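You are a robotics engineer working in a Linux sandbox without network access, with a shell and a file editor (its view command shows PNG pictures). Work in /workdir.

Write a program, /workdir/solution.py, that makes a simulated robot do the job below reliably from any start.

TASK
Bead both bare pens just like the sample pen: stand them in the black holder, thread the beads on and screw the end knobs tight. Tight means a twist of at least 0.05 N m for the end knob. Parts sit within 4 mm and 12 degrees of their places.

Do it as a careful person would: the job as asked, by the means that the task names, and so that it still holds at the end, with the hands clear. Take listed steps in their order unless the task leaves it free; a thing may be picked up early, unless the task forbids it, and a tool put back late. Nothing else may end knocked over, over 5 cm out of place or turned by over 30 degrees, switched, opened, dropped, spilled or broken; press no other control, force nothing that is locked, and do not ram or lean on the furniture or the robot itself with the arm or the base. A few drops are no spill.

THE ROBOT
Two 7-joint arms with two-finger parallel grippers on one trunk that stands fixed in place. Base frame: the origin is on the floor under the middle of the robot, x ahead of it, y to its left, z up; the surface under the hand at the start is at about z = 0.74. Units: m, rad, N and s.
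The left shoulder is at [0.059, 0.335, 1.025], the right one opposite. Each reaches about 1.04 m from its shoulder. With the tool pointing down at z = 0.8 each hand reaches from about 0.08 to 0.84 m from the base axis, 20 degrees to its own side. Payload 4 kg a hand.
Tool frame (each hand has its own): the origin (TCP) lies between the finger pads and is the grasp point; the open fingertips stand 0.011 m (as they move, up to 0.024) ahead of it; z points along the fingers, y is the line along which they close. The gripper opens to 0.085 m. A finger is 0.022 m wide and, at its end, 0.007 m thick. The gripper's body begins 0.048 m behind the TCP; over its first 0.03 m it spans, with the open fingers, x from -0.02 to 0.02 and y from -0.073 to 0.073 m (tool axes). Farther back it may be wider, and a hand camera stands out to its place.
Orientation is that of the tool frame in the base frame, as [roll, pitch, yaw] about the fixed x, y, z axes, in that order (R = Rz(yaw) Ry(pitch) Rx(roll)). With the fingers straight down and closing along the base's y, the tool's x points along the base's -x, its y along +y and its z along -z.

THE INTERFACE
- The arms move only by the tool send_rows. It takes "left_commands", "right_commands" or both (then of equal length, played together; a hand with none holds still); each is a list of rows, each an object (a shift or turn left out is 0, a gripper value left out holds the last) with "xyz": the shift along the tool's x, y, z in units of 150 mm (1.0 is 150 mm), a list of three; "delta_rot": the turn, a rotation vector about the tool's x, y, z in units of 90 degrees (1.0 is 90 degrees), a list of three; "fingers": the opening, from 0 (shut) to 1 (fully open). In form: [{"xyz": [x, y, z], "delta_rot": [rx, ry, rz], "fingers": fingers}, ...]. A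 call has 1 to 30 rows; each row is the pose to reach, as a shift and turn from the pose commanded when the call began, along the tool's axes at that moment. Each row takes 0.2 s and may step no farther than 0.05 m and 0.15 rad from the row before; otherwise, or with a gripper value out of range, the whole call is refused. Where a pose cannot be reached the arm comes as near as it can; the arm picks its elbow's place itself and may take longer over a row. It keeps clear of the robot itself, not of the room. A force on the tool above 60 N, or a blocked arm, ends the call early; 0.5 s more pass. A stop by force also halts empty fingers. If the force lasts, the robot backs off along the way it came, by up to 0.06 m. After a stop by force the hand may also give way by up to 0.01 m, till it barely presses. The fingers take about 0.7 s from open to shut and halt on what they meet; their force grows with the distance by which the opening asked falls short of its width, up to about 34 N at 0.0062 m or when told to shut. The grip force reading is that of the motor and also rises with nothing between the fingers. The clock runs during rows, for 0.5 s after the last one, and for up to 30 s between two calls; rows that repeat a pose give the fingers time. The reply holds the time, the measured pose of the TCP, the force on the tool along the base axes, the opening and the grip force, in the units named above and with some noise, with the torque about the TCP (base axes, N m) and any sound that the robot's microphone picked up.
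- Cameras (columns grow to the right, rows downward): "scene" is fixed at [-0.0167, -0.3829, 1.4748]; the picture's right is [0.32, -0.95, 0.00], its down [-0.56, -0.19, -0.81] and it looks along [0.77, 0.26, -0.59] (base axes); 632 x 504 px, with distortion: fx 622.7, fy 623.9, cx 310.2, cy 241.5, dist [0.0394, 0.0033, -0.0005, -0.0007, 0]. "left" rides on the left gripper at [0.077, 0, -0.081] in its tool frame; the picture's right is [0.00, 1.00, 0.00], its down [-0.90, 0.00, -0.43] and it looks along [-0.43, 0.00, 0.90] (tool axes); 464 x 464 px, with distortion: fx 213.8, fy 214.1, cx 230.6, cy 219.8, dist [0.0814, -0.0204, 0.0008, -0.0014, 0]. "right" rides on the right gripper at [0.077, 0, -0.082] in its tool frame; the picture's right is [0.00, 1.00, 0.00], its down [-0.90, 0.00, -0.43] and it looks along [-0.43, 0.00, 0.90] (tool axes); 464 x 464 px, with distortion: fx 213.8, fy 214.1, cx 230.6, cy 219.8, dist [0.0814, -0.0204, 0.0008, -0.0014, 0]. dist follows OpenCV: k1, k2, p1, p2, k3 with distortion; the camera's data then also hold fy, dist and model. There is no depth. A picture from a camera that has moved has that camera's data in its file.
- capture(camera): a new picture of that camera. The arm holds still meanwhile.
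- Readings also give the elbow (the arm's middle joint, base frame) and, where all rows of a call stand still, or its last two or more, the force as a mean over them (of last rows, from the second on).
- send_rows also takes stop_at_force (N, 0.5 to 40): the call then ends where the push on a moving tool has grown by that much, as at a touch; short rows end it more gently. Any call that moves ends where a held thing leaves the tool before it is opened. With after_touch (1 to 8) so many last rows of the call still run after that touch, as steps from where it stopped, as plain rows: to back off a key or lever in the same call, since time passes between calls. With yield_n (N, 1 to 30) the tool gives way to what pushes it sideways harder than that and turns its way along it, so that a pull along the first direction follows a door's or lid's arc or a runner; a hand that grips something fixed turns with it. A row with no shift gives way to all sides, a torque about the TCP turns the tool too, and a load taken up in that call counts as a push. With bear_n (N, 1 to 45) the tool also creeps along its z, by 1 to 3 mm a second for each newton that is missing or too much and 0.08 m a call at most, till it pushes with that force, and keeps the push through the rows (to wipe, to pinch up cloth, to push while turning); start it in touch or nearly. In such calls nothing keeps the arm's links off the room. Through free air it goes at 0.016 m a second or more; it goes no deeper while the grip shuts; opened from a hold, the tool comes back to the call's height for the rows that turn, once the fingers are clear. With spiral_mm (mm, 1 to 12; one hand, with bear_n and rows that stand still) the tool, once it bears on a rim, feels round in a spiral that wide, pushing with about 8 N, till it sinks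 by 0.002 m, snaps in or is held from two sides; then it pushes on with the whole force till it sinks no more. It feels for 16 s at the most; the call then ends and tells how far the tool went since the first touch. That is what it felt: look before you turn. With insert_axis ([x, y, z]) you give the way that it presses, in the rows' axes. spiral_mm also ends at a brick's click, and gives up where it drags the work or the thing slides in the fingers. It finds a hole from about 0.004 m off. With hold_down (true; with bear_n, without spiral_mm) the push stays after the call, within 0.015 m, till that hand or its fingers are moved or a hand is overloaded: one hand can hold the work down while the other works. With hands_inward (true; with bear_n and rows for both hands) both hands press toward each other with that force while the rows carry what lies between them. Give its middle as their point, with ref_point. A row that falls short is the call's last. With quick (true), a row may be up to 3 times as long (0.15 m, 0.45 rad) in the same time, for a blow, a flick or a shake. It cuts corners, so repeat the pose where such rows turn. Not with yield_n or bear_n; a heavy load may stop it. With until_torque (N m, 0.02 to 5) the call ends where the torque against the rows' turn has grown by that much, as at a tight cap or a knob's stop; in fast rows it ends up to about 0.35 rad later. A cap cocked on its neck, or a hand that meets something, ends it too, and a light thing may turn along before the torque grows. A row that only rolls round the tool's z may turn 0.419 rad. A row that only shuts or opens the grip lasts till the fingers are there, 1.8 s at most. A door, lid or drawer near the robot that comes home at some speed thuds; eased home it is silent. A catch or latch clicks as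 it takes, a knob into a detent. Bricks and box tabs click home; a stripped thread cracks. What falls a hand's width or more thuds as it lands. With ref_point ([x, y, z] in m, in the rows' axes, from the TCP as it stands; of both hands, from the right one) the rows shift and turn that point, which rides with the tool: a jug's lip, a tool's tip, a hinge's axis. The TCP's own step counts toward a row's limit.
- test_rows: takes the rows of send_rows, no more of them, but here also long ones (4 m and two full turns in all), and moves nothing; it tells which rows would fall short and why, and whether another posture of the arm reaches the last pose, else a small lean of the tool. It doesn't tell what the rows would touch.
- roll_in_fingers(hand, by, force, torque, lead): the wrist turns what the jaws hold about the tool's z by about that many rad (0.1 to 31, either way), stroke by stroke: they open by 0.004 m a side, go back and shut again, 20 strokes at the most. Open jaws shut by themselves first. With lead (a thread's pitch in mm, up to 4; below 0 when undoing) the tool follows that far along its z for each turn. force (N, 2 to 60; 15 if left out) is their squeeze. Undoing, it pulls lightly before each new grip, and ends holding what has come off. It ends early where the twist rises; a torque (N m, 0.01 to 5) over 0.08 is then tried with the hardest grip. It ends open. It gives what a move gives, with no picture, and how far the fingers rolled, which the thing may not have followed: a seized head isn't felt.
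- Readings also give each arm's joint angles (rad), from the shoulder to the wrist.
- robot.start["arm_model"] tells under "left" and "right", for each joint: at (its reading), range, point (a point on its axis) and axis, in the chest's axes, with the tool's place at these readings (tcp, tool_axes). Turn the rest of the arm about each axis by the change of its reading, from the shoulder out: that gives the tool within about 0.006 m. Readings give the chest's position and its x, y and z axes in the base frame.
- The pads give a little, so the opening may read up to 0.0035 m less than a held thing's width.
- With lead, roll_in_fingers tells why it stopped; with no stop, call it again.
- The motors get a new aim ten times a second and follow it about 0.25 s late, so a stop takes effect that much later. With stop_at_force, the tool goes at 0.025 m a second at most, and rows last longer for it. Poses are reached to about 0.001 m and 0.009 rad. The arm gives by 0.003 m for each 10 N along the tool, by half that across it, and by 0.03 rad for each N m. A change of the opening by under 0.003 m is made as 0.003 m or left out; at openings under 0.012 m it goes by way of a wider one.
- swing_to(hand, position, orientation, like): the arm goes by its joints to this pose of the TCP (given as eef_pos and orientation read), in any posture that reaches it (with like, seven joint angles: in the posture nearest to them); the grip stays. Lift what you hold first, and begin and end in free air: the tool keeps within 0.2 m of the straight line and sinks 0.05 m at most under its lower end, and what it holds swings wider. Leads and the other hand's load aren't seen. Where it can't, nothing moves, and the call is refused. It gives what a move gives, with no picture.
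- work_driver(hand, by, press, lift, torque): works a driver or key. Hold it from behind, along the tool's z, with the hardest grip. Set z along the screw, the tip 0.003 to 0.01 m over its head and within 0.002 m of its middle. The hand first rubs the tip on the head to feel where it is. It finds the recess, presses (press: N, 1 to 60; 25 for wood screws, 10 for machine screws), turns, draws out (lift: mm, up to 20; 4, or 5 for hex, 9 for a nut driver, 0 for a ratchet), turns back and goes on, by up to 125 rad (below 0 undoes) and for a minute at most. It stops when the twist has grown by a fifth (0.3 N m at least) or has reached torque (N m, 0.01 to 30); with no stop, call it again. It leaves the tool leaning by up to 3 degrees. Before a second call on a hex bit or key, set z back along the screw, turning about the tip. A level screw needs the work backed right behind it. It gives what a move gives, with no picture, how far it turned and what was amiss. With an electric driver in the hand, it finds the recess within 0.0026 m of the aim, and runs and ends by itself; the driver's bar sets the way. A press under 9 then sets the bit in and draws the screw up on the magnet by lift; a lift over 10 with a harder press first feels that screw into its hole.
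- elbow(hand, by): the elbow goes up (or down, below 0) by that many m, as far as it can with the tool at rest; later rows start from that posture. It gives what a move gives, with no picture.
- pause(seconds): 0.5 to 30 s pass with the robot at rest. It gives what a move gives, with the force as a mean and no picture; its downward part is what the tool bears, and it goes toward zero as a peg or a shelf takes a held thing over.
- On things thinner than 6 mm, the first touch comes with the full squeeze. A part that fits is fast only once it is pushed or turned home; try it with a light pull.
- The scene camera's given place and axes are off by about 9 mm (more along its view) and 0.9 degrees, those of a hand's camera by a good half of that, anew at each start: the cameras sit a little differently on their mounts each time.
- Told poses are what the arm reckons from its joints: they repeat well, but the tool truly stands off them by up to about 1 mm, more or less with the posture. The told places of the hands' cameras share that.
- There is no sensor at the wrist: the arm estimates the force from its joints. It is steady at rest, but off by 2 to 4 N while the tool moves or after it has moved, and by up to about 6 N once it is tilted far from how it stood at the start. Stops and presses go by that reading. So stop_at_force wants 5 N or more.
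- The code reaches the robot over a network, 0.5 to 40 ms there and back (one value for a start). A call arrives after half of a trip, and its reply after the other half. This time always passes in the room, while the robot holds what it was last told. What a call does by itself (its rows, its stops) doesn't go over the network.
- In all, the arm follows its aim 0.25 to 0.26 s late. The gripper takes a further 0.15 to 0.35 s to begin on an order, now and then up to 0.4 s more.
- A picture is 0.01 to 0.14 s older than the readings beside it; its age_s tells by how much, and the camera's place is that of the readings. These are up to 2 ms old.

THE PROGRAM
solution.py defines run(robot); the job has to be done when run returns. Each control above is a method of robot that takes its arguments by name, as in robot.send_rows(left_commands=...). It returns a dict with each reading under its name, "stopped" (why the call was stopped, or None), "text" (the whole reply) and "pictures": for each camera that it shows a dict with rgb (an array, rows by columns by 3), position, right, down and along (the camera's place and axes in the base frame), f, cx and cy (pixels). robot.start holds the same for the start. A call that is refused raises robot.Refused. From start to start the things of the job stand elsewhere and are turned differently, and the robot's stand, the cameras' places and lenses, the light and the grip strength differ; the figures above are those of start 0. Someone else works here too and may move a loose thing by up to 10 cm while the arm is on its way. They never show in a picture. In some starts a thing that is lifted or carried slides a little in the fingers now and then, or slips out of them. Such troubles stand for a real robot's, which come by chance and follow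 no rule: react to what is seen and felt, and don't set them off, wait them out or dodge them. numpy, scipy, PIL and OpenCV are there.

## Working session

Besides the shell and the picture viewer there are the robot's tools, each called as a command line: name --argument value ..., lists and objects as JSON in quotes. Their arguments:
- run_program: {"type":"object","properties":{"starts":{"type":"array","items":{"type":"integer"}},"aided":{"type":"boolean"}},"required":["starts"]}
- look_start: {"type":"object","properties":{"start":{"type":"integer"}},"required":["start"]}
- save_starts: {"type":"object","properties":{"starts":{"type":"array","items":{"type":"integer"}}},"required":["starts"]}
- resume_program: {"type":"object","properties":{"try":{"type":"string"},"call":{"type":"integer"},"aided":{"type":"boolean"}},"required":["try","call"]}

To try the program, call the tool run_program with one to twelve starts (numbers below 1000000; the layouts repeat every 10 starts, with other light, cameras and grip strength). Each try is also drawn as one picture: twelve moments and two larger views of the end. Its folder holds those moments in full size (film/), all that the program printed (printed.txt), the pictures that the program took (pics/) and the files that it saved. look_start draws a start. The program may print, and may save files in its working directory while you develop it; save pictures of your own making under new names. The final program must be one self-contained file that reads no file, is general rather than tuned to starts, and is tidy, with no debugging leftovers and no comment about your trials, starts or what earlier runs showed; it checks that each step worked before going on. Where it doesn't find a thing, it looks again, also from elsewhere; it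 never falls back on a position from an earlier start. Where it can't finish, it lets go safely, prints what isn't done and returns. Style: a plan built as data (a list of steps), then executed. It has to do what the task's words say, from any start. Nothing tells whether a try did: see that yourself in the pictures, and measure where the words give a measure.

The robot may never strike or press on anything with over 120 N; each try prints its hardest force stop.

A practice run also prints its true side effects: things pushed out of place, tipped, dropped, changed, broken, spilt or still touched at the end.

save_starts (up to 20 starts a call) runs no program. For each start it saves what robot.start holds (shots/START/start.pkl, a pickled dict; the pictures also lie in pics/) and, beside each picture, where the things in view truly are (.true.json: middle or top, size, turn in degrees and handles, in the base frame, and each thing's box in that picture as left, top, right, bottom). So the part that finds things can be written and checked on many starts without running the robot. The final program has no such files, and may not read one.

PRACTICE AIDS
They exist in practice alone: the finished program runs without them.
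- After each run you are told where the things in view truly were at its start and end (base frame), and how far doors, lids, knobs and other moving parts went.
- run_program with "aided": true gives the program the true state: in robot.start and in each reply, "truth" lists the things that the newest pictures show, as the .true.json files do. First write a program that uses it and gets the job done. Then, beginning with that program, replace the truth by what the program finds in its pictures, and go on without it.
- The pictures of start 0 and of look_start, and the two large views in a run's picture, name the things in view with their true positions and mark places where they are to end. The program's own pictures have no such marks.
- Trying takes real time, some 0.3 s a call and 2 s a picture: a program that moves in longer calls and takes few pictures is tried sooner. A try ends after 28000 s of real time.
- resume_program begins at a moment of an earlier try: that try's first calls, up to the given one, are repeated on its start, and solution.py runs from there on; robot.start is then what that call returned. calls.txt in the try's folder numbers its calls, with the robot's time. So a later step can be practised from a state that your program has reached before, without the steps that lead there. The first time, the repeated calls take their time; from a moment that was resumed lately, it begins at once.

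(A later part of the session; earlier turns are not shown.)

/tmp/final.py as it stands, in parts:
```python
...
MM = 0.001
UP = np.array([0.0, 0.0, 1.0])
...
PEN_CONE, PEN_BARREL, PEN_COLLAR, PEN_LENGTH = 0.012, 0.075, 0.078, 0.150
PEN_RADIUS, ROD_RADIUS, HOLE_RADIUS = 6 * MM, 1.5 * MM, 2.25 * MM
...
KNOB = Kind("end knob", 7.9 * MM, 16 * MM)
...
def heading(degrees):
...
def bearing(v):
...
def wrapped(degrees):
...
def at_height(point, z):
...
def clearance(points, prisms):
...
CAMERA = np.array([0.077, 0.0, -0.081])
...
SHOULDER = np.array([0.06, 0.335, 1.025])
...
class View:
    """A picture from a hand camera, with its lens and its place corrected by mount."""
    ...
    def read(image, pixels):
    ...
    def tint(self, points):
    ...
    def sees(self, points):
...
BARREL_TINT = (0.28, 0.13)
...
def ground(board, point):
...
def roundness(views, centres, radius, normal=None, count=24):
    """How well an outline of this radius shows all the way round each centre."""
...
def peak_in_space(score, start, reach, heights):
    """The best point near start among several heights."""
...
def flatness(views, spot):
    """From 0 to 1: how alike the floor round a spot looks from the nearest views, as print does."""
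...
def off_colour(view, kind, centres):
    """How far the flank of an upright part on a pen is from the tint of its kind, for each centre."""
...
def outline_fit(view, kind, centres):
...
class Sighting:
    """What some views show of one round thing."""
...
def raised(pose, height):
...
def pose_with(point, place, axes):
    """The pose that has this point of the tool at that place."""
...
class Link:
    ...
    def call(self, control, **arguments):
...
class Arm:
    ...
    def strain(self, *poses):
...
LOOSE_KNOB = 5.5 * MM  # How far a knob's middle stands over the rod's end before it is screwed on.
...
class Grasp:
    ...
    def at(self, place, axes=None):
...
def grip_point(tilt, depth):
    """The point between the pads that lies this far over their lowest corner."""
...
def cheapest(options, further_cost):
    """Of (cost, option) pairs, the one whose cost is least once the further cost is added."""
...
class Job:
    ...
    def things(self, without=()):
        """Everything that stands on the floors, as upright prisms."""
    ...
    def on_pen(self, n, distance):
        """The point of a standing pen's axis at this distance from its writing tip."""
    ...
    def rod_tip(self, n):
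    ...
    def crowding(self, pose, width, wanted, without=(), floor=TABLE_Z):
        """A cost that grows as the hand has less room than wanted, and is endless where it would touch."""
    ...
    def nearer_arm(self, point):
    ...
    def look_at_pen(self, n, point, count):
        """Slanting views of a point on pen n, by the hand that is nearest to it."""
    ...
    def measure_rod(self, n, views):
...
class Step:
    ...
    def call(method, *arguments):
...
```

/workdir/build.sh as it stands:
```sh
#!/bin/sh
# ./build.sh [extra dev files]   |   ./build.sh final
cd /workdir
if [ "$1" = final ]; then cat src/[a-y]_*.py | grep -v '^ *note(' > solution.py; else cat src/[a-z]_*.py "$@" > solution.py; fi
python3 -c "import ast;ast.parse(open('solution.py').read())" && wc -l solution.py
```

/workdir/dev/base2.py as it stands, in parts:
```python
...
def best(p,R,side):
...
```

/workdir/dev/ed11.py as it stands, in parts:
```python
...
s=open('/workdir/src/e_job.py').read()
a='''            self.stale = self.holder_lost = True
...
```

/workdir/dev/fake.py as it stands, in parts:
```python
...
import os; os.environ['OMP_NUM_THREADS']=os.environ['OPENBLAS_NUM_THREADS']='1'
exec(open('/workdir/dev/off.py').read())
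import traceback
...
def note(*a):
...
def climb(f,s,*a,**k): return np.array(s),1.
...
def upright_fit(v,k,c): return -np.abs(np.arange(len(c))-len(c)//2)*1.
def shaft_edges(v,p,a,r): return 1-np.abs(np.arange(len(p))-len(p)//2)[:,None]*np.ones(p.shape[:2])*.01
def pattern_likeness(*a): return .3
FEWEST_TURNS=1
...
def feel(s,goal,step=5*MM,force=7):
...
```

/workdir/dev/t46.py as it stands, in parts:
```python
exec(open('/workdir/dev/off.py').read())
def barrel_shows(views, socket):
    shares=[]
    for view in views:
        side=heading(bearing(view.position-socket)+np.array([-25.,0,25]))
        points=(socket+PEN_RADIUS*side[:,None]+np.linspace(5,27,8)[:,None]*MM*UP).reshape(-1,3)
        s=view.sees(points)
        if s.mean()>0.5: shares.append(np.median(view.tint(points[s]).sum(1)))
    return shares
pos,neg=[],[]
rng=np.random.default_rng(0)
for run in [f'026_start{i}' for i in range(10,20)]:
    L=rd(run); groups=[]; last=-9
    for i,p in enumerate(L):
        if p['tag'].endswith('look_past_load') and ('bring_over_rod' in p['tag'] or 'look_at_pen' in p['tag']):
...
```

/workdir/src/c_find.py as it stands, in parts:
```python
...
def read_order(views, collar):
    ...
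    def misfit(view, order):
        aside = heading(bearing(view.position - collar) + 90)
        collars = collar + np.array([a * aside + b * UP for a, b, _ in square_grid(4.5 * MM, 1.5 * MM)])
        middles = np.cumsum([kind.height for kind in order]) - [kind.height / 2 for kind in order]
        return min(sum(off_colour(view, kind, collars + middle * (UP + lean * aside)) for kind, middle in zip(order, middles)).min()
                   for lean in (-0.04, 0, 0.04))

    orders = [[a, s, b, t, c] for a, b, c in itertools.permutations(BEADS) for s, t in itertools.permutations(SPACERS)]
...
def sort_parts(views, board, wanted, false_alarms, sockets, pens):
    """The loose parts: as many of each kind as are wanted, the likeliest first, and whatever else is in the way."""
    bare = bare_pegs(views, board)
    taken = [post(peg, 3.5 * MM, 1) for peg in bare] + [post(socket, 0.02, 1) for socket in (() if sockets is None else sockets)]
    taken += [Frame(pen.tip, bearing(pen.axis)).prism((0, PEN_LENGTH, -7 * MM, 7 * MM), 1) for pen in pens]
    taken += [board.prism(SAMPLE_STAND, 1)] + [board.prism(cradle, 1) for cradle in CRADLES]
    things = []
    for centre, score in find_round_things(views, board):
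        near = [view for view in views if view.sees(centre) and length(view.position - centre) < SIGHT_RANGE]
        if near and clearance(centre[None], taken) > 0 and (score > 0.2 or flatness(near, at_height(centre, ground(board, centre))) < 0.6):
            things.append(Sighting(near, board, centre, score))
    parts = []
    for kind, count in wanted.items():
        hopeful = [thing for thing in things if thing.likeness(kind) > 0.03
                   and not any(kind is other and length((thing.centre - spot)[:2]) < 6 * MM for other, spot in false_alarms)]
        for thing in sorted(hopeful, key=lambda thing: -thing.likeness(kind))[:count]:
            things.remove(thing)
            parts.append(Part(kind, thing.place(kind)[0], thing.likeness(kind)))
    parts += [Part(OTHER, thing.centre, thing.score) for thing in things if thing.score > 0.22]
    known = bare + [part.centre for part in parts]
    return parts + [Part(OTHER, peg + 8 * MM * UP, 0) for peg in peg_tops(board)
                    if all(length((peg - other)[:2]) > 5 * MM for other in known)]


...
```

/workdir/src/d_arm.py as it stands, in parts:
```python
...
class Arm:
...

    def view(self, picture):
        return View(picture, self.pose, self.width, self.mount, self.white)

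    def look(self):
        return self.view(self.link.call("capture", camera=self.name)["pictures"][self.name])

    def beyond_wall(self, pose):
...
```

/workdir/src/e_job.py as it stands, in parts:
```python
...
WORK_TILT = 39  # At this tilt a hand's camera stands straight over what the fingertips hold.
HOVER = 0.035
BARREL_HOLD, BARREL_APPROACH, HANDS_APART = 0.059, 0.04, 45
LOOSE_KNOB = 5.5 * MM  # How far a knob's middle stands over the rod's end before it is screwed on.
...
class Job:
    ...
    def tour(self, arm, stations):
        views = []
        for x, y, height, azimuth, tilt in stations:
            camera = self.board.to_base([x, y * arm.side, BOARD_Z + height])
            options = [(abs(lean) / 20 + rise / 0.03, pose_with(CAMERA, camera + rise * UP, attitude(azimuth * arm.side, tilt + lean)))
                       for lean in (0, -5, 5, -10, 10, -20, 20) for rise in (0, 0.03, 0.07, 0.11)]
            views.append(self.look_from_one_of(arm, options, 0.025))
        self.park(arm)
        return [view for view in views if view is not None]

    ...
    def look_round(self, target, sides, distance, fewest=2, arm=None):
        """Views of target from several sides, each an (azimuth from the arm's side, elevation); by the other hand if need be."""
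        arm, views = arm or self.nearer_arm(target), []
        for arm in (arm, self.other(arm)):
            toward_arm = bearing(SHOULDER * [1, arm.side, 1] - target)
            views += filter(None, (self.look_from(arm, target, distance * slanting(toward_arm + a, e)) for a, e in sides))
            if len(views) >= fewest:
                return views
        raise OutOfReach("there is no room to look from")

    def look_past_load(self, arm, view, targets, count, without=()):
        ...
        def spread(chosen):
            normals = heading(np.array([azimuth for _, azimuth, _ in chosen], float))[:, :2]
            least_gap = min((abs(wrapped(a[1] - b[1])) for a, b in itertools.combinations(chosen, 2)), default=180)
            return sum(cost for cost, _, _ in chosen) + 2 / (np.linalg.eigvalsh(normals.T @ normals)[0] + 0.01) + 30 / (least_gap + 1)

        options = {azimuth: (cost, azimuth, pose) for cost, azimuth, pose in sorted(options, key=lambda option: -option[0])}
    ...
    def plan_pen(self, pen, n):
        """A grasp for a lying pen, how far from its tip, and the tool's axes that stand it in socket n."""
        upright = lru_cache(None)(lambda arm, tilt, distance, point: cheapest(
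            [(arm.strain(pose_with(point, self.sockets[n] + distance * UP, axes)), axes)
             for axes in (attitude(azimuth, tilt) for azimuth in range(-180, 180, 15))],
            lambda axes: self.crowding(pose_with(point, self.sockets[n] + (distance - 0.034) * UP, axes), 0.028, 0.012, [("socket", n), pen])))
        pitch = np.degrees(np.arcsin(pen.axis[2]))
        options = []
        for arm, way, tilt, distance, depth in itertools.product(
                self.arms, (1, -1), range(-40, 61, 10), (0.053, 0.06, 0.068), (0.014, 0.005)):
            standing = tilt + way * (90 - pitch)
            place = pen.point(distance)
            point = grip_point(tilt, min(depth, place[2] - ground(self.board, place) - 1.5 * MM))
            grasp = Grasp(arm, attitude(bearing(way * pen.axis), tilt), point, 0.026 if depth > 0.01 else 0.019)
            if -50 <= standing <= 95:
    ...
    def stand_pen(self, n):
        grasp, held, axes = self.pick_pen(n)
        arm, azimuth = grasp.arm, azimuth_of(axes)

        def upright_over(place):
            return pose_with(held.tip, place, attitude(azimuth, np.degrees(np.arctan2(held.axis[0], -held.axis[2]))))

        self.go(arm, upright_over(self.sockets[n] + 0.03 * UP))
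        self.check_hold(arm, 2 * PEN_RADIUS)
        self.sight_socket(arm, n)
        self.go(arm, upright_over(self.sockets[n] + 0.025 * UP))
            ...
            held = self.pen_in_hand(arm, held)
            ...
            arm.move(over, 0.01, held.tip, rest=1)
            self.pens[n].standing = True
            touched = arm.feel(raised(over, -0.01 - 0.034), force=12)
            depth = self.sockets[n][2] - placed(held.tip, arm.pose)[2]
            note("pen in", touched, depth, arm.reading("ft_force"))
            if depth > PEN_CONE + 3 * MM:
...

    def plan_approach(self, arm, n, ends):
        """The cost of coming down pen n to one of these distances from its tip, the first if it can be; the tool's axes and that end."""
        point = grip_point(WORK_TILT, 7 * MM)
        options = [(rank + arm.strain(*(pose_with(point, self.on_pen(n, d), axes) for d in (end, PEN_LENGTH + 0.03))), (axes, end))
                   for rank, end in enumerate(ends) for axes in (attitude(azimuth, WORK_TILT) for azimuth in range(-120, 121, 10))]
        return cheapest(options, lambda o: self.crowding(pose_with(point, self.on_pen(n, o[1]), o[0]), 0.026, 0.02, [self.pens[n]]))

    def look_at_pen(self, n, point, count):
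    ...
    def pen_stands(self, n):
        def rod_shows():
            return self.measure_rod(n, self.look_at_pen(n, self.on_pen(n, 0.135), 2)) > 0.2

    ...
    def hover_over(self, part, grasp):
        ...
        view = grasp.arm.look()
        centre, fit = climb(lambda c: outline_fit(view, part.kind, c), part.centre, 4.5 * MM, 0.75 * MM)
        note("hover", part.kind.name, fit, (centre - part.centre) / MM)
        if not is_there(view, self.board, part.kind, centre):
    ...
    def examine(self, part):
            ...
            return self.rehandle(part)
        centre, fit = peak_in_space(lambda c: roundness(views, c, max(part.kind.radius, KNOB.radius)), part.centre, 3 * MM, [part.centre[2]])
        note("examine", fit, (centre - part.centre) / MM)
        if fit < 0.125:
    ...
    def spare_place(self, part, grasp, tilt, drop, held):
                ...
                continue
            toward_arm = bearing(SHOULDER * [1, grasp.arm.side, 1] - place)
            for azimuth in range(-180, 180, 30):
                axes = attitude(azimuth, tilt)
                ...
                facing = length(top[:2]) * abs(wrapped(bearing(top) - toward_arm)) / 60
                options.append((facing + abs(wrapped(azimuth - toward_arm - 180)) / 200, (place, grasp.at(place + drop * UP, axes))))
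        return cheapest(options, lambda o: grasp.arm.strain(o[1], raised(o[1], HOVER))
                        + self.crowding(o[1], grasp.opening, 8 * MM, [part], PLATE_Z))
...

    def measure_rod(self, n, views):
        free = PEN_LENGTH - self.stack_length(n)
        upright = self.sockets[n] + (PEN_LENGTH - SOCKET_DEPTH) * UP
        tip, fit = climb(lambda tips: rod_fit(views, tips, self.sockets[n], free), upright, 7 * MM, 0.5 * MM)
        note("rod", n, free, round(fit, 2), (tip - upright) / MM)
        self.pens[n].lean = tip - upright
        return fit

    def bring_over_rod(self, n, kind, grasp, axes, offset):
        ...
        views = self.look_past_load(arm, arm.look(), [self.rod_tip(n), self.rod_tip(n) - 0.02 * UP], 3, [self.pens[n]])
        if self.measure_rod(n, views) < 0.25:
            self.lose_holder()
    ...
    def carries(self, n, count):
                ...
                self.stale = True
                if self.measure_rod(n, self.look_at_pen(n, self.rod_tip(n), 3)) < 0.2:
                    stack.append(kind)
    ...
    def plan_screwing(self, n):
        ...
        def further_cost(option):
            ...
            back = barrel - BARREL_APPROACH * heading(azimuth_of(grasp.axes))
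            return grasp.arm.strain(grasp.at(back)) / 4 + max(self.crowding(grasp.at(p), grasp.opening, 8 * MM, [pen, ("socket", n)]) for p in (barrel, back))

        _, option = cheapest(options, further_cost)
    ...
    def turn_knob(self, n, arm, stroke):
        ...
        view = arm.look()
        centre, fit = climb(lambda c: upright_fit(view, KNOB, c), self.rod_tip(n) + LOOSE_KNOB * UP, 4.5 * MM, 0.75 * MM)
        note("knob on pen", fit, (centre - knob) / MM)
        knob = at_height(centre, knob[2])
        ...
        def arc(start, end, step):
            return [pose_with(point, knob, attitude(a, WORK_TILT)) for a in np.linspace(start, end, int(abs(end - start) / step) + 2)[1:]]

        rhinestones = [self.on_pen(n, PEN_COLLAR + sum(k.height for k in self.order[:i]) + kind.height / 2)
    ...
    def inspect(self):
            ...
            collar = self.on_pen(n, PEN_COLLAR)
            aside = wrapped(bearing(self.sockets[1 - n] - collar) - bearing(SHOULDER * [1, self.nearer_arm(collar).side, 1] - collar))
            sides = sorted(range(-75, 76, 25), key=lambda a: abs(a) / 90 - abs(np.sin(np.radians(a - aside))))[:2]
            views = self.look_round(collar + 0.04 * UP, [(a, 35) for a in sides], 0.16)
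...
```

```bash
cd /workdir && cat dev/sub.py && cat > dev/ed14.py <<'E'
import sys; sys.path.insert(0,'/workdir/dev')
def sub(f,a,b):
    p=f'/workdir/src/{f}.py'; s=open(p).read(); assert s.count(a)==1,(f,a[:60],s.count(a)); open(p,'w').write(s.replace(a,b))
sub('c_find','''def pattern_likeness(''','''def barrel_shows(views, socket):
    """Whether a pen's pink barrel shows over a socket; the views in which the hand hides that place do not count."""
    tints = []
    for view in views:
        around = PEN_RADIUS * heading(bearing(view.position - socket) + np.array([-25.0, 0.0, 25.0]))
        points = (socket + around[:, None] + np.linspace(5, 27, 8)[:, None] * MM * UP).reshape(-1, 3)
        seen = view.sees(points)
        if seen.mean() > 0.5:
            tints.append(np.median(view.tint(points[seen]).sum(1)))
    return not tints or any(abs(tint - sum(BARREL_TINT)) < 0.25 for tint in tints)


def pattern_likeness(''')
sub('c_find','''        return min(sum(off_colour(view, kind, collars + middle * (UP + lean * aside)) for kind, middle in zip(order, middles)).min()
                   for lean in (-0.04, 0, 0.04))
''','''        return min(sum(off_colour(view, kind, collars + middle * axis) for kind, middle in zip(order, middles)).min()
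                   for axis in (UP - 0.04 * aside, UP, UP + 0.04 * aside))
''')
sub('c_find','''        if near and clearance(centre[None], taken) > 0 and (score > 0.2 or flatness(near, at_height(centre, ground(board, centre))) < 0.6):
            things.append(Sighting(near, board, centre, score))
''','''        if not near or clearance(centre[None], taken) <= 0:
            continue
        if score > 0.2 or flatness(near, at_height(centre, ground(board, centre))) < 0.6:
            things.append(Sighting(near, board, centre, score))
''')
sub('e_job','''            options = [(abs(lean) / 20 + rise / 0.03, pose_with(CAMERA, camera + rise * UP, attitude(azimuth * arm.side, tilt + lean)))
                       for lean''','''            options = [(abs(lean) / 20 + rise / 0.03,
                        pose_with(CAMERA, camera + rise * UP, attitude(azimuth * arm.side, tilt + lean)))
                       for lean''')
sub('e_job','''            return sum(cost for cost, _, _ in chosen) + 2 / (np.linalg.eigvalsh(normals.T @ normals)[0] + 0.01) + 30 / (least_gap + 1)
''','''            fix = np.linalg.eigvalsh(normals.T @ normals)[0]
            return sum(cost for cost, _, _ in chosen) + 2 / (fix + 0.01) + 30 / (least_gap + 1)
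''')
sub('e_job','''        upright = lru_cache(None)(lambda arm, tilt, distance, point: cheapest(
            [(arm.strain(pose_with(point, self.sockets[n] + distance * UP, axes)), axes)
             for axes in (attitude(azimuth, tilt) for azimuth in range(-180, 180, 15))],
            lambda axes: self.crowding(pose_with(point, self.sockets[n] + (distance - 0.034) * UP, axes), 0.028, 0.012, [("socket", n), pen])))
        pitch''','''        @lru_cache(None)
        def upright(arm, tilt, distance, point):
            above, within = (self.sockets[n] + (distance - depth) * UP for depth in (0, PEN_INSERTION))
            return cheapest([(arm.strain(pose_with(point, above, axes)), axes)
                             for axes in (attitude(azimuth, tilt) for azimuth in range(-180, 180, 15))],
                            lambda axes: self.crowding(pose_with(point, within, axes), 0.028, 0.012, [("socket", n), pen]))

        pitch''')
sub('e_job','''            touched = arm.feel(raised(over, -0.01 - 0.034), force=12)''','''            arm.feel(raised(over, -0.01 - PEN_INSERTION), force=12)''')
sub('e_job','''note("pen in", touched, depth''','''note("pen in", depth''')
sub('e_job','''HOVER = 0.035
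''','''HOVER, PEN_INSERTION = 0.035, 0.034
''')
sub('e_job','''        """The cost of coming down pen n to one of these distances from its tip, the first if it can be; the tool's axes and that end."""
        point = grip_point(WORK_TILT, 7 * MM)
        options = [(rank + arm.strain(*(pose_with(point, self.on_pen(n, d), axes) for d in (end, PEN_LENGTH + 0.03))), (axes, end))
                   for rank, end in enumerate(ends) for axes in (attitude(azimuth, WORK_TILT) for azimuth in range(-120, 121, 10))]
        return cheapest(options, lambda o: self.crowding(pose_with(point, self.on_pen(n, o[1]), o[0]), 0.026, 0.02, [self.pens[n]]))
''','''        """The cost of coming down pen n, with the tool's axes and the end of the way.

        The ends are distances from the pen's tip, of which the first is liked best.
        """
        def pose_at(axes, distance):
            return pose_with(grip_point(WORK_TILT, 7 * MM), self.on_pen(n, distance), axes)

        attitudes = [attitude(azimuth, WORK_TILT) for azimuth in range(-120, 121, 10)]
        options = [(rank + arm.strain(pose_at(axes, end), pose_at(axes, PEN_LENGTH + 0.03)), (axes, end))
                   for rank, end in enumerate(ends) for axes in attitudes]
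        return cheapest(options, lambda option: self.crowding(pose_at(*option), 0.026, 0.02, [self.pens[n]]))
''')
sub('e_job','''        centre, fit = peak_in_space(lambda c: roundness(views, c, max(part.kind.radius, KNOB.radius)), part.centre, 3 * MM, [part.centre[2]])
''','''        radius = max(part.kind.radius, KNOB.radius)
        centre, fit = peak_in_space(lambda c: roundness(views, c, radius), part.centre, 3 * MM, [part.centre[2]])
''')
sub('e_job','''                options.append((facing + abs(wrapped(azimuth - toward_arm - 180)) / 200, (place, grasp.at(place + drop * UP, axes))))
''','''                cost = facing + abs(wrapped(azimuth - toward_arm - 180)) / 200
                options.append((cost, (place, grasp.at(place + drop * UP, axes))))
''')
sub('e_job','''            return grasp.arm.strain(grasp.at(back)) / 4 + max(self.crowding(grasp.at(p), grasp.opening, 8 * MM, [pen, ("socket", n)]) for p in (barrel, back))
''','''            crowding = max(self.crowding(grasp.at(p), grasp.opening, 8 * MM, [pen, ("socket", n)]) for p in (barrel, back))
            return grasp.arm.strain(grasp.at(back)) / 4 + crowding
''')
sub('e_job','''            return [pose_with(point, knob, attitude(a, WORK_TILT)) for a in np.linspace(start, end, int(abs(end - start) / step) + 2)[1:]]
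''','''            azimuths = np.linspace(start, end, int(abs(end - start) / step) + 2)[1:]
            return [pose_with(point, knob, attitude(azimuth, WORK_TILT)) for azimuth in azimuths]
''')
sub('e_job','''            aside = wrapped(bearing(self.sockets[1 - n] - collar) - bearing(SHOULDER * [1, self.nearer_arm(collar).side, 1] - collar))
''','''            aside = bearing(self.sockets[1 - n] - collar) - self.nearer_arm(collar).bearing_from(collar)
''')
sub('e_job','''            toward_arm = bearing(SHOULDER * [1, arm.side, 1] - target)
''','''            toward_arm = arm.bearing_from(target)
''')
sub('e_job','''            toward_arm = bearing(SHOULDER * [1, grasp.arm.side, 1] - place)
''','''            toward_arm = grasp.arm.bearing_from(place)
''')
sub('d_arm','''    def view(self, picture):
        return View(picture, self.pose, self.width, self.mount, self.white)

    def look(self):
        return self.view(self.link.call("capture", camera=self.name)["pictures"][self.name])
''','''    def bearing_from(self, point):
        return bearing(SHOULDER * [1, self.side, 1] - point)

    def look(self):
        picture = self.link.call("capture", camera=self.name)["pictures"][self.name]
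        return View(picture, self.pose, self.width, self.mount, self.white)
''')
sub('e_job','''        centre, fit = climb(lambda c: outline_fit(view, part.kind, c), part.centre, 4.5 * MM, 0.75 * MM)
        note("hover", part.kind.name, fit, (''','''        centre, _ = climb(lambda c: outline_fit(view, part.kind, c), part.centre, 4.5 * MM, 0.75 * MM)
        note("hover", part.kind.name, _, (''')
sub('e_job','''        centre, fit = climb(lambda c: upright_fit(view, KNOB, c), self.rod_tip(n) + LOOSE_KNOB * UP, 4.5 * MM, 0.75 * MM)
        note("knob on pen", fit, (''','''        centre, _ = climb(lambda c: upright_fit(view, KNOB, c), self.rod_tip(n) + LOOSE_KNOB * UP, 4.5 * MM, 0.75 * MM)
        note("knob on pen", _, (''')
# rod check
sub('e_job','''    def measure_rod(self, n, views):
        free''','''    def measure_rod(self, n, views):
        """Measures how pen n leans; tells whether its rod shows at all."""
        free''')
sub('e_job','''        self.pens[n].lean = tip - upright
        return fit
''','''        self.pens[n].lean = tip - upright
        return fit > (0.2 if barrel_shows(views, self.sockets[n]) else 0.42)
''')
sub('e_job','''self.on_pen(n, 0.135), 2)) > 0.2''','''self.on_pen(n, 0.135), 2))''')
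sub('e_job','''        if self.measure_rod(n, views) < 0.25:''','''        if not self.measure_rod(n, views):''')
sub('e_job','''                if self.measure_rod(n, self.look_at_pen(n, self.rod_tip(n), 3)) < 0.2:''','''                if not self.measure_rod(n, self.look_at_pen(n, self.rod_tip(n), 3)):''')
E
python3 dev/ed14.py && grep -n "\.view(" src/*.py; sed -i 's/^def pattern_likeness/def barrel_shows(*a): return True\ndef pattern_likeness/' dev/fake.py && ./build.sh && (python3 dev/fake.py 4 5 & python3 dev/fake.py 6 7; wait)
```

```text
def sub(f,a,b):
    f='/workdir/src/'+f; s=open(f).read(); assert s.count(a)==1,(f,a,s.count(a)); open(f,'w').write(s.replace(a,b))
def between(f,a,b,new):
    p='/workdir/src/'+f; s=open(p).read(); assert s.count(a)==1,(a,s.count(a)); i=s.index(a); j=s.index(b,i) if b else len(s); open(p,'w').write(s[:i]+new+s[j:])
2255 solution.py
6 OK t=753 pics=188 re=0 elb=0 ey=0.46 ez=0.99 cpu=35
4 OK t=734 pics=196 re=1 elb=0 ey=0.48 ez=1.13 cpu=41
```

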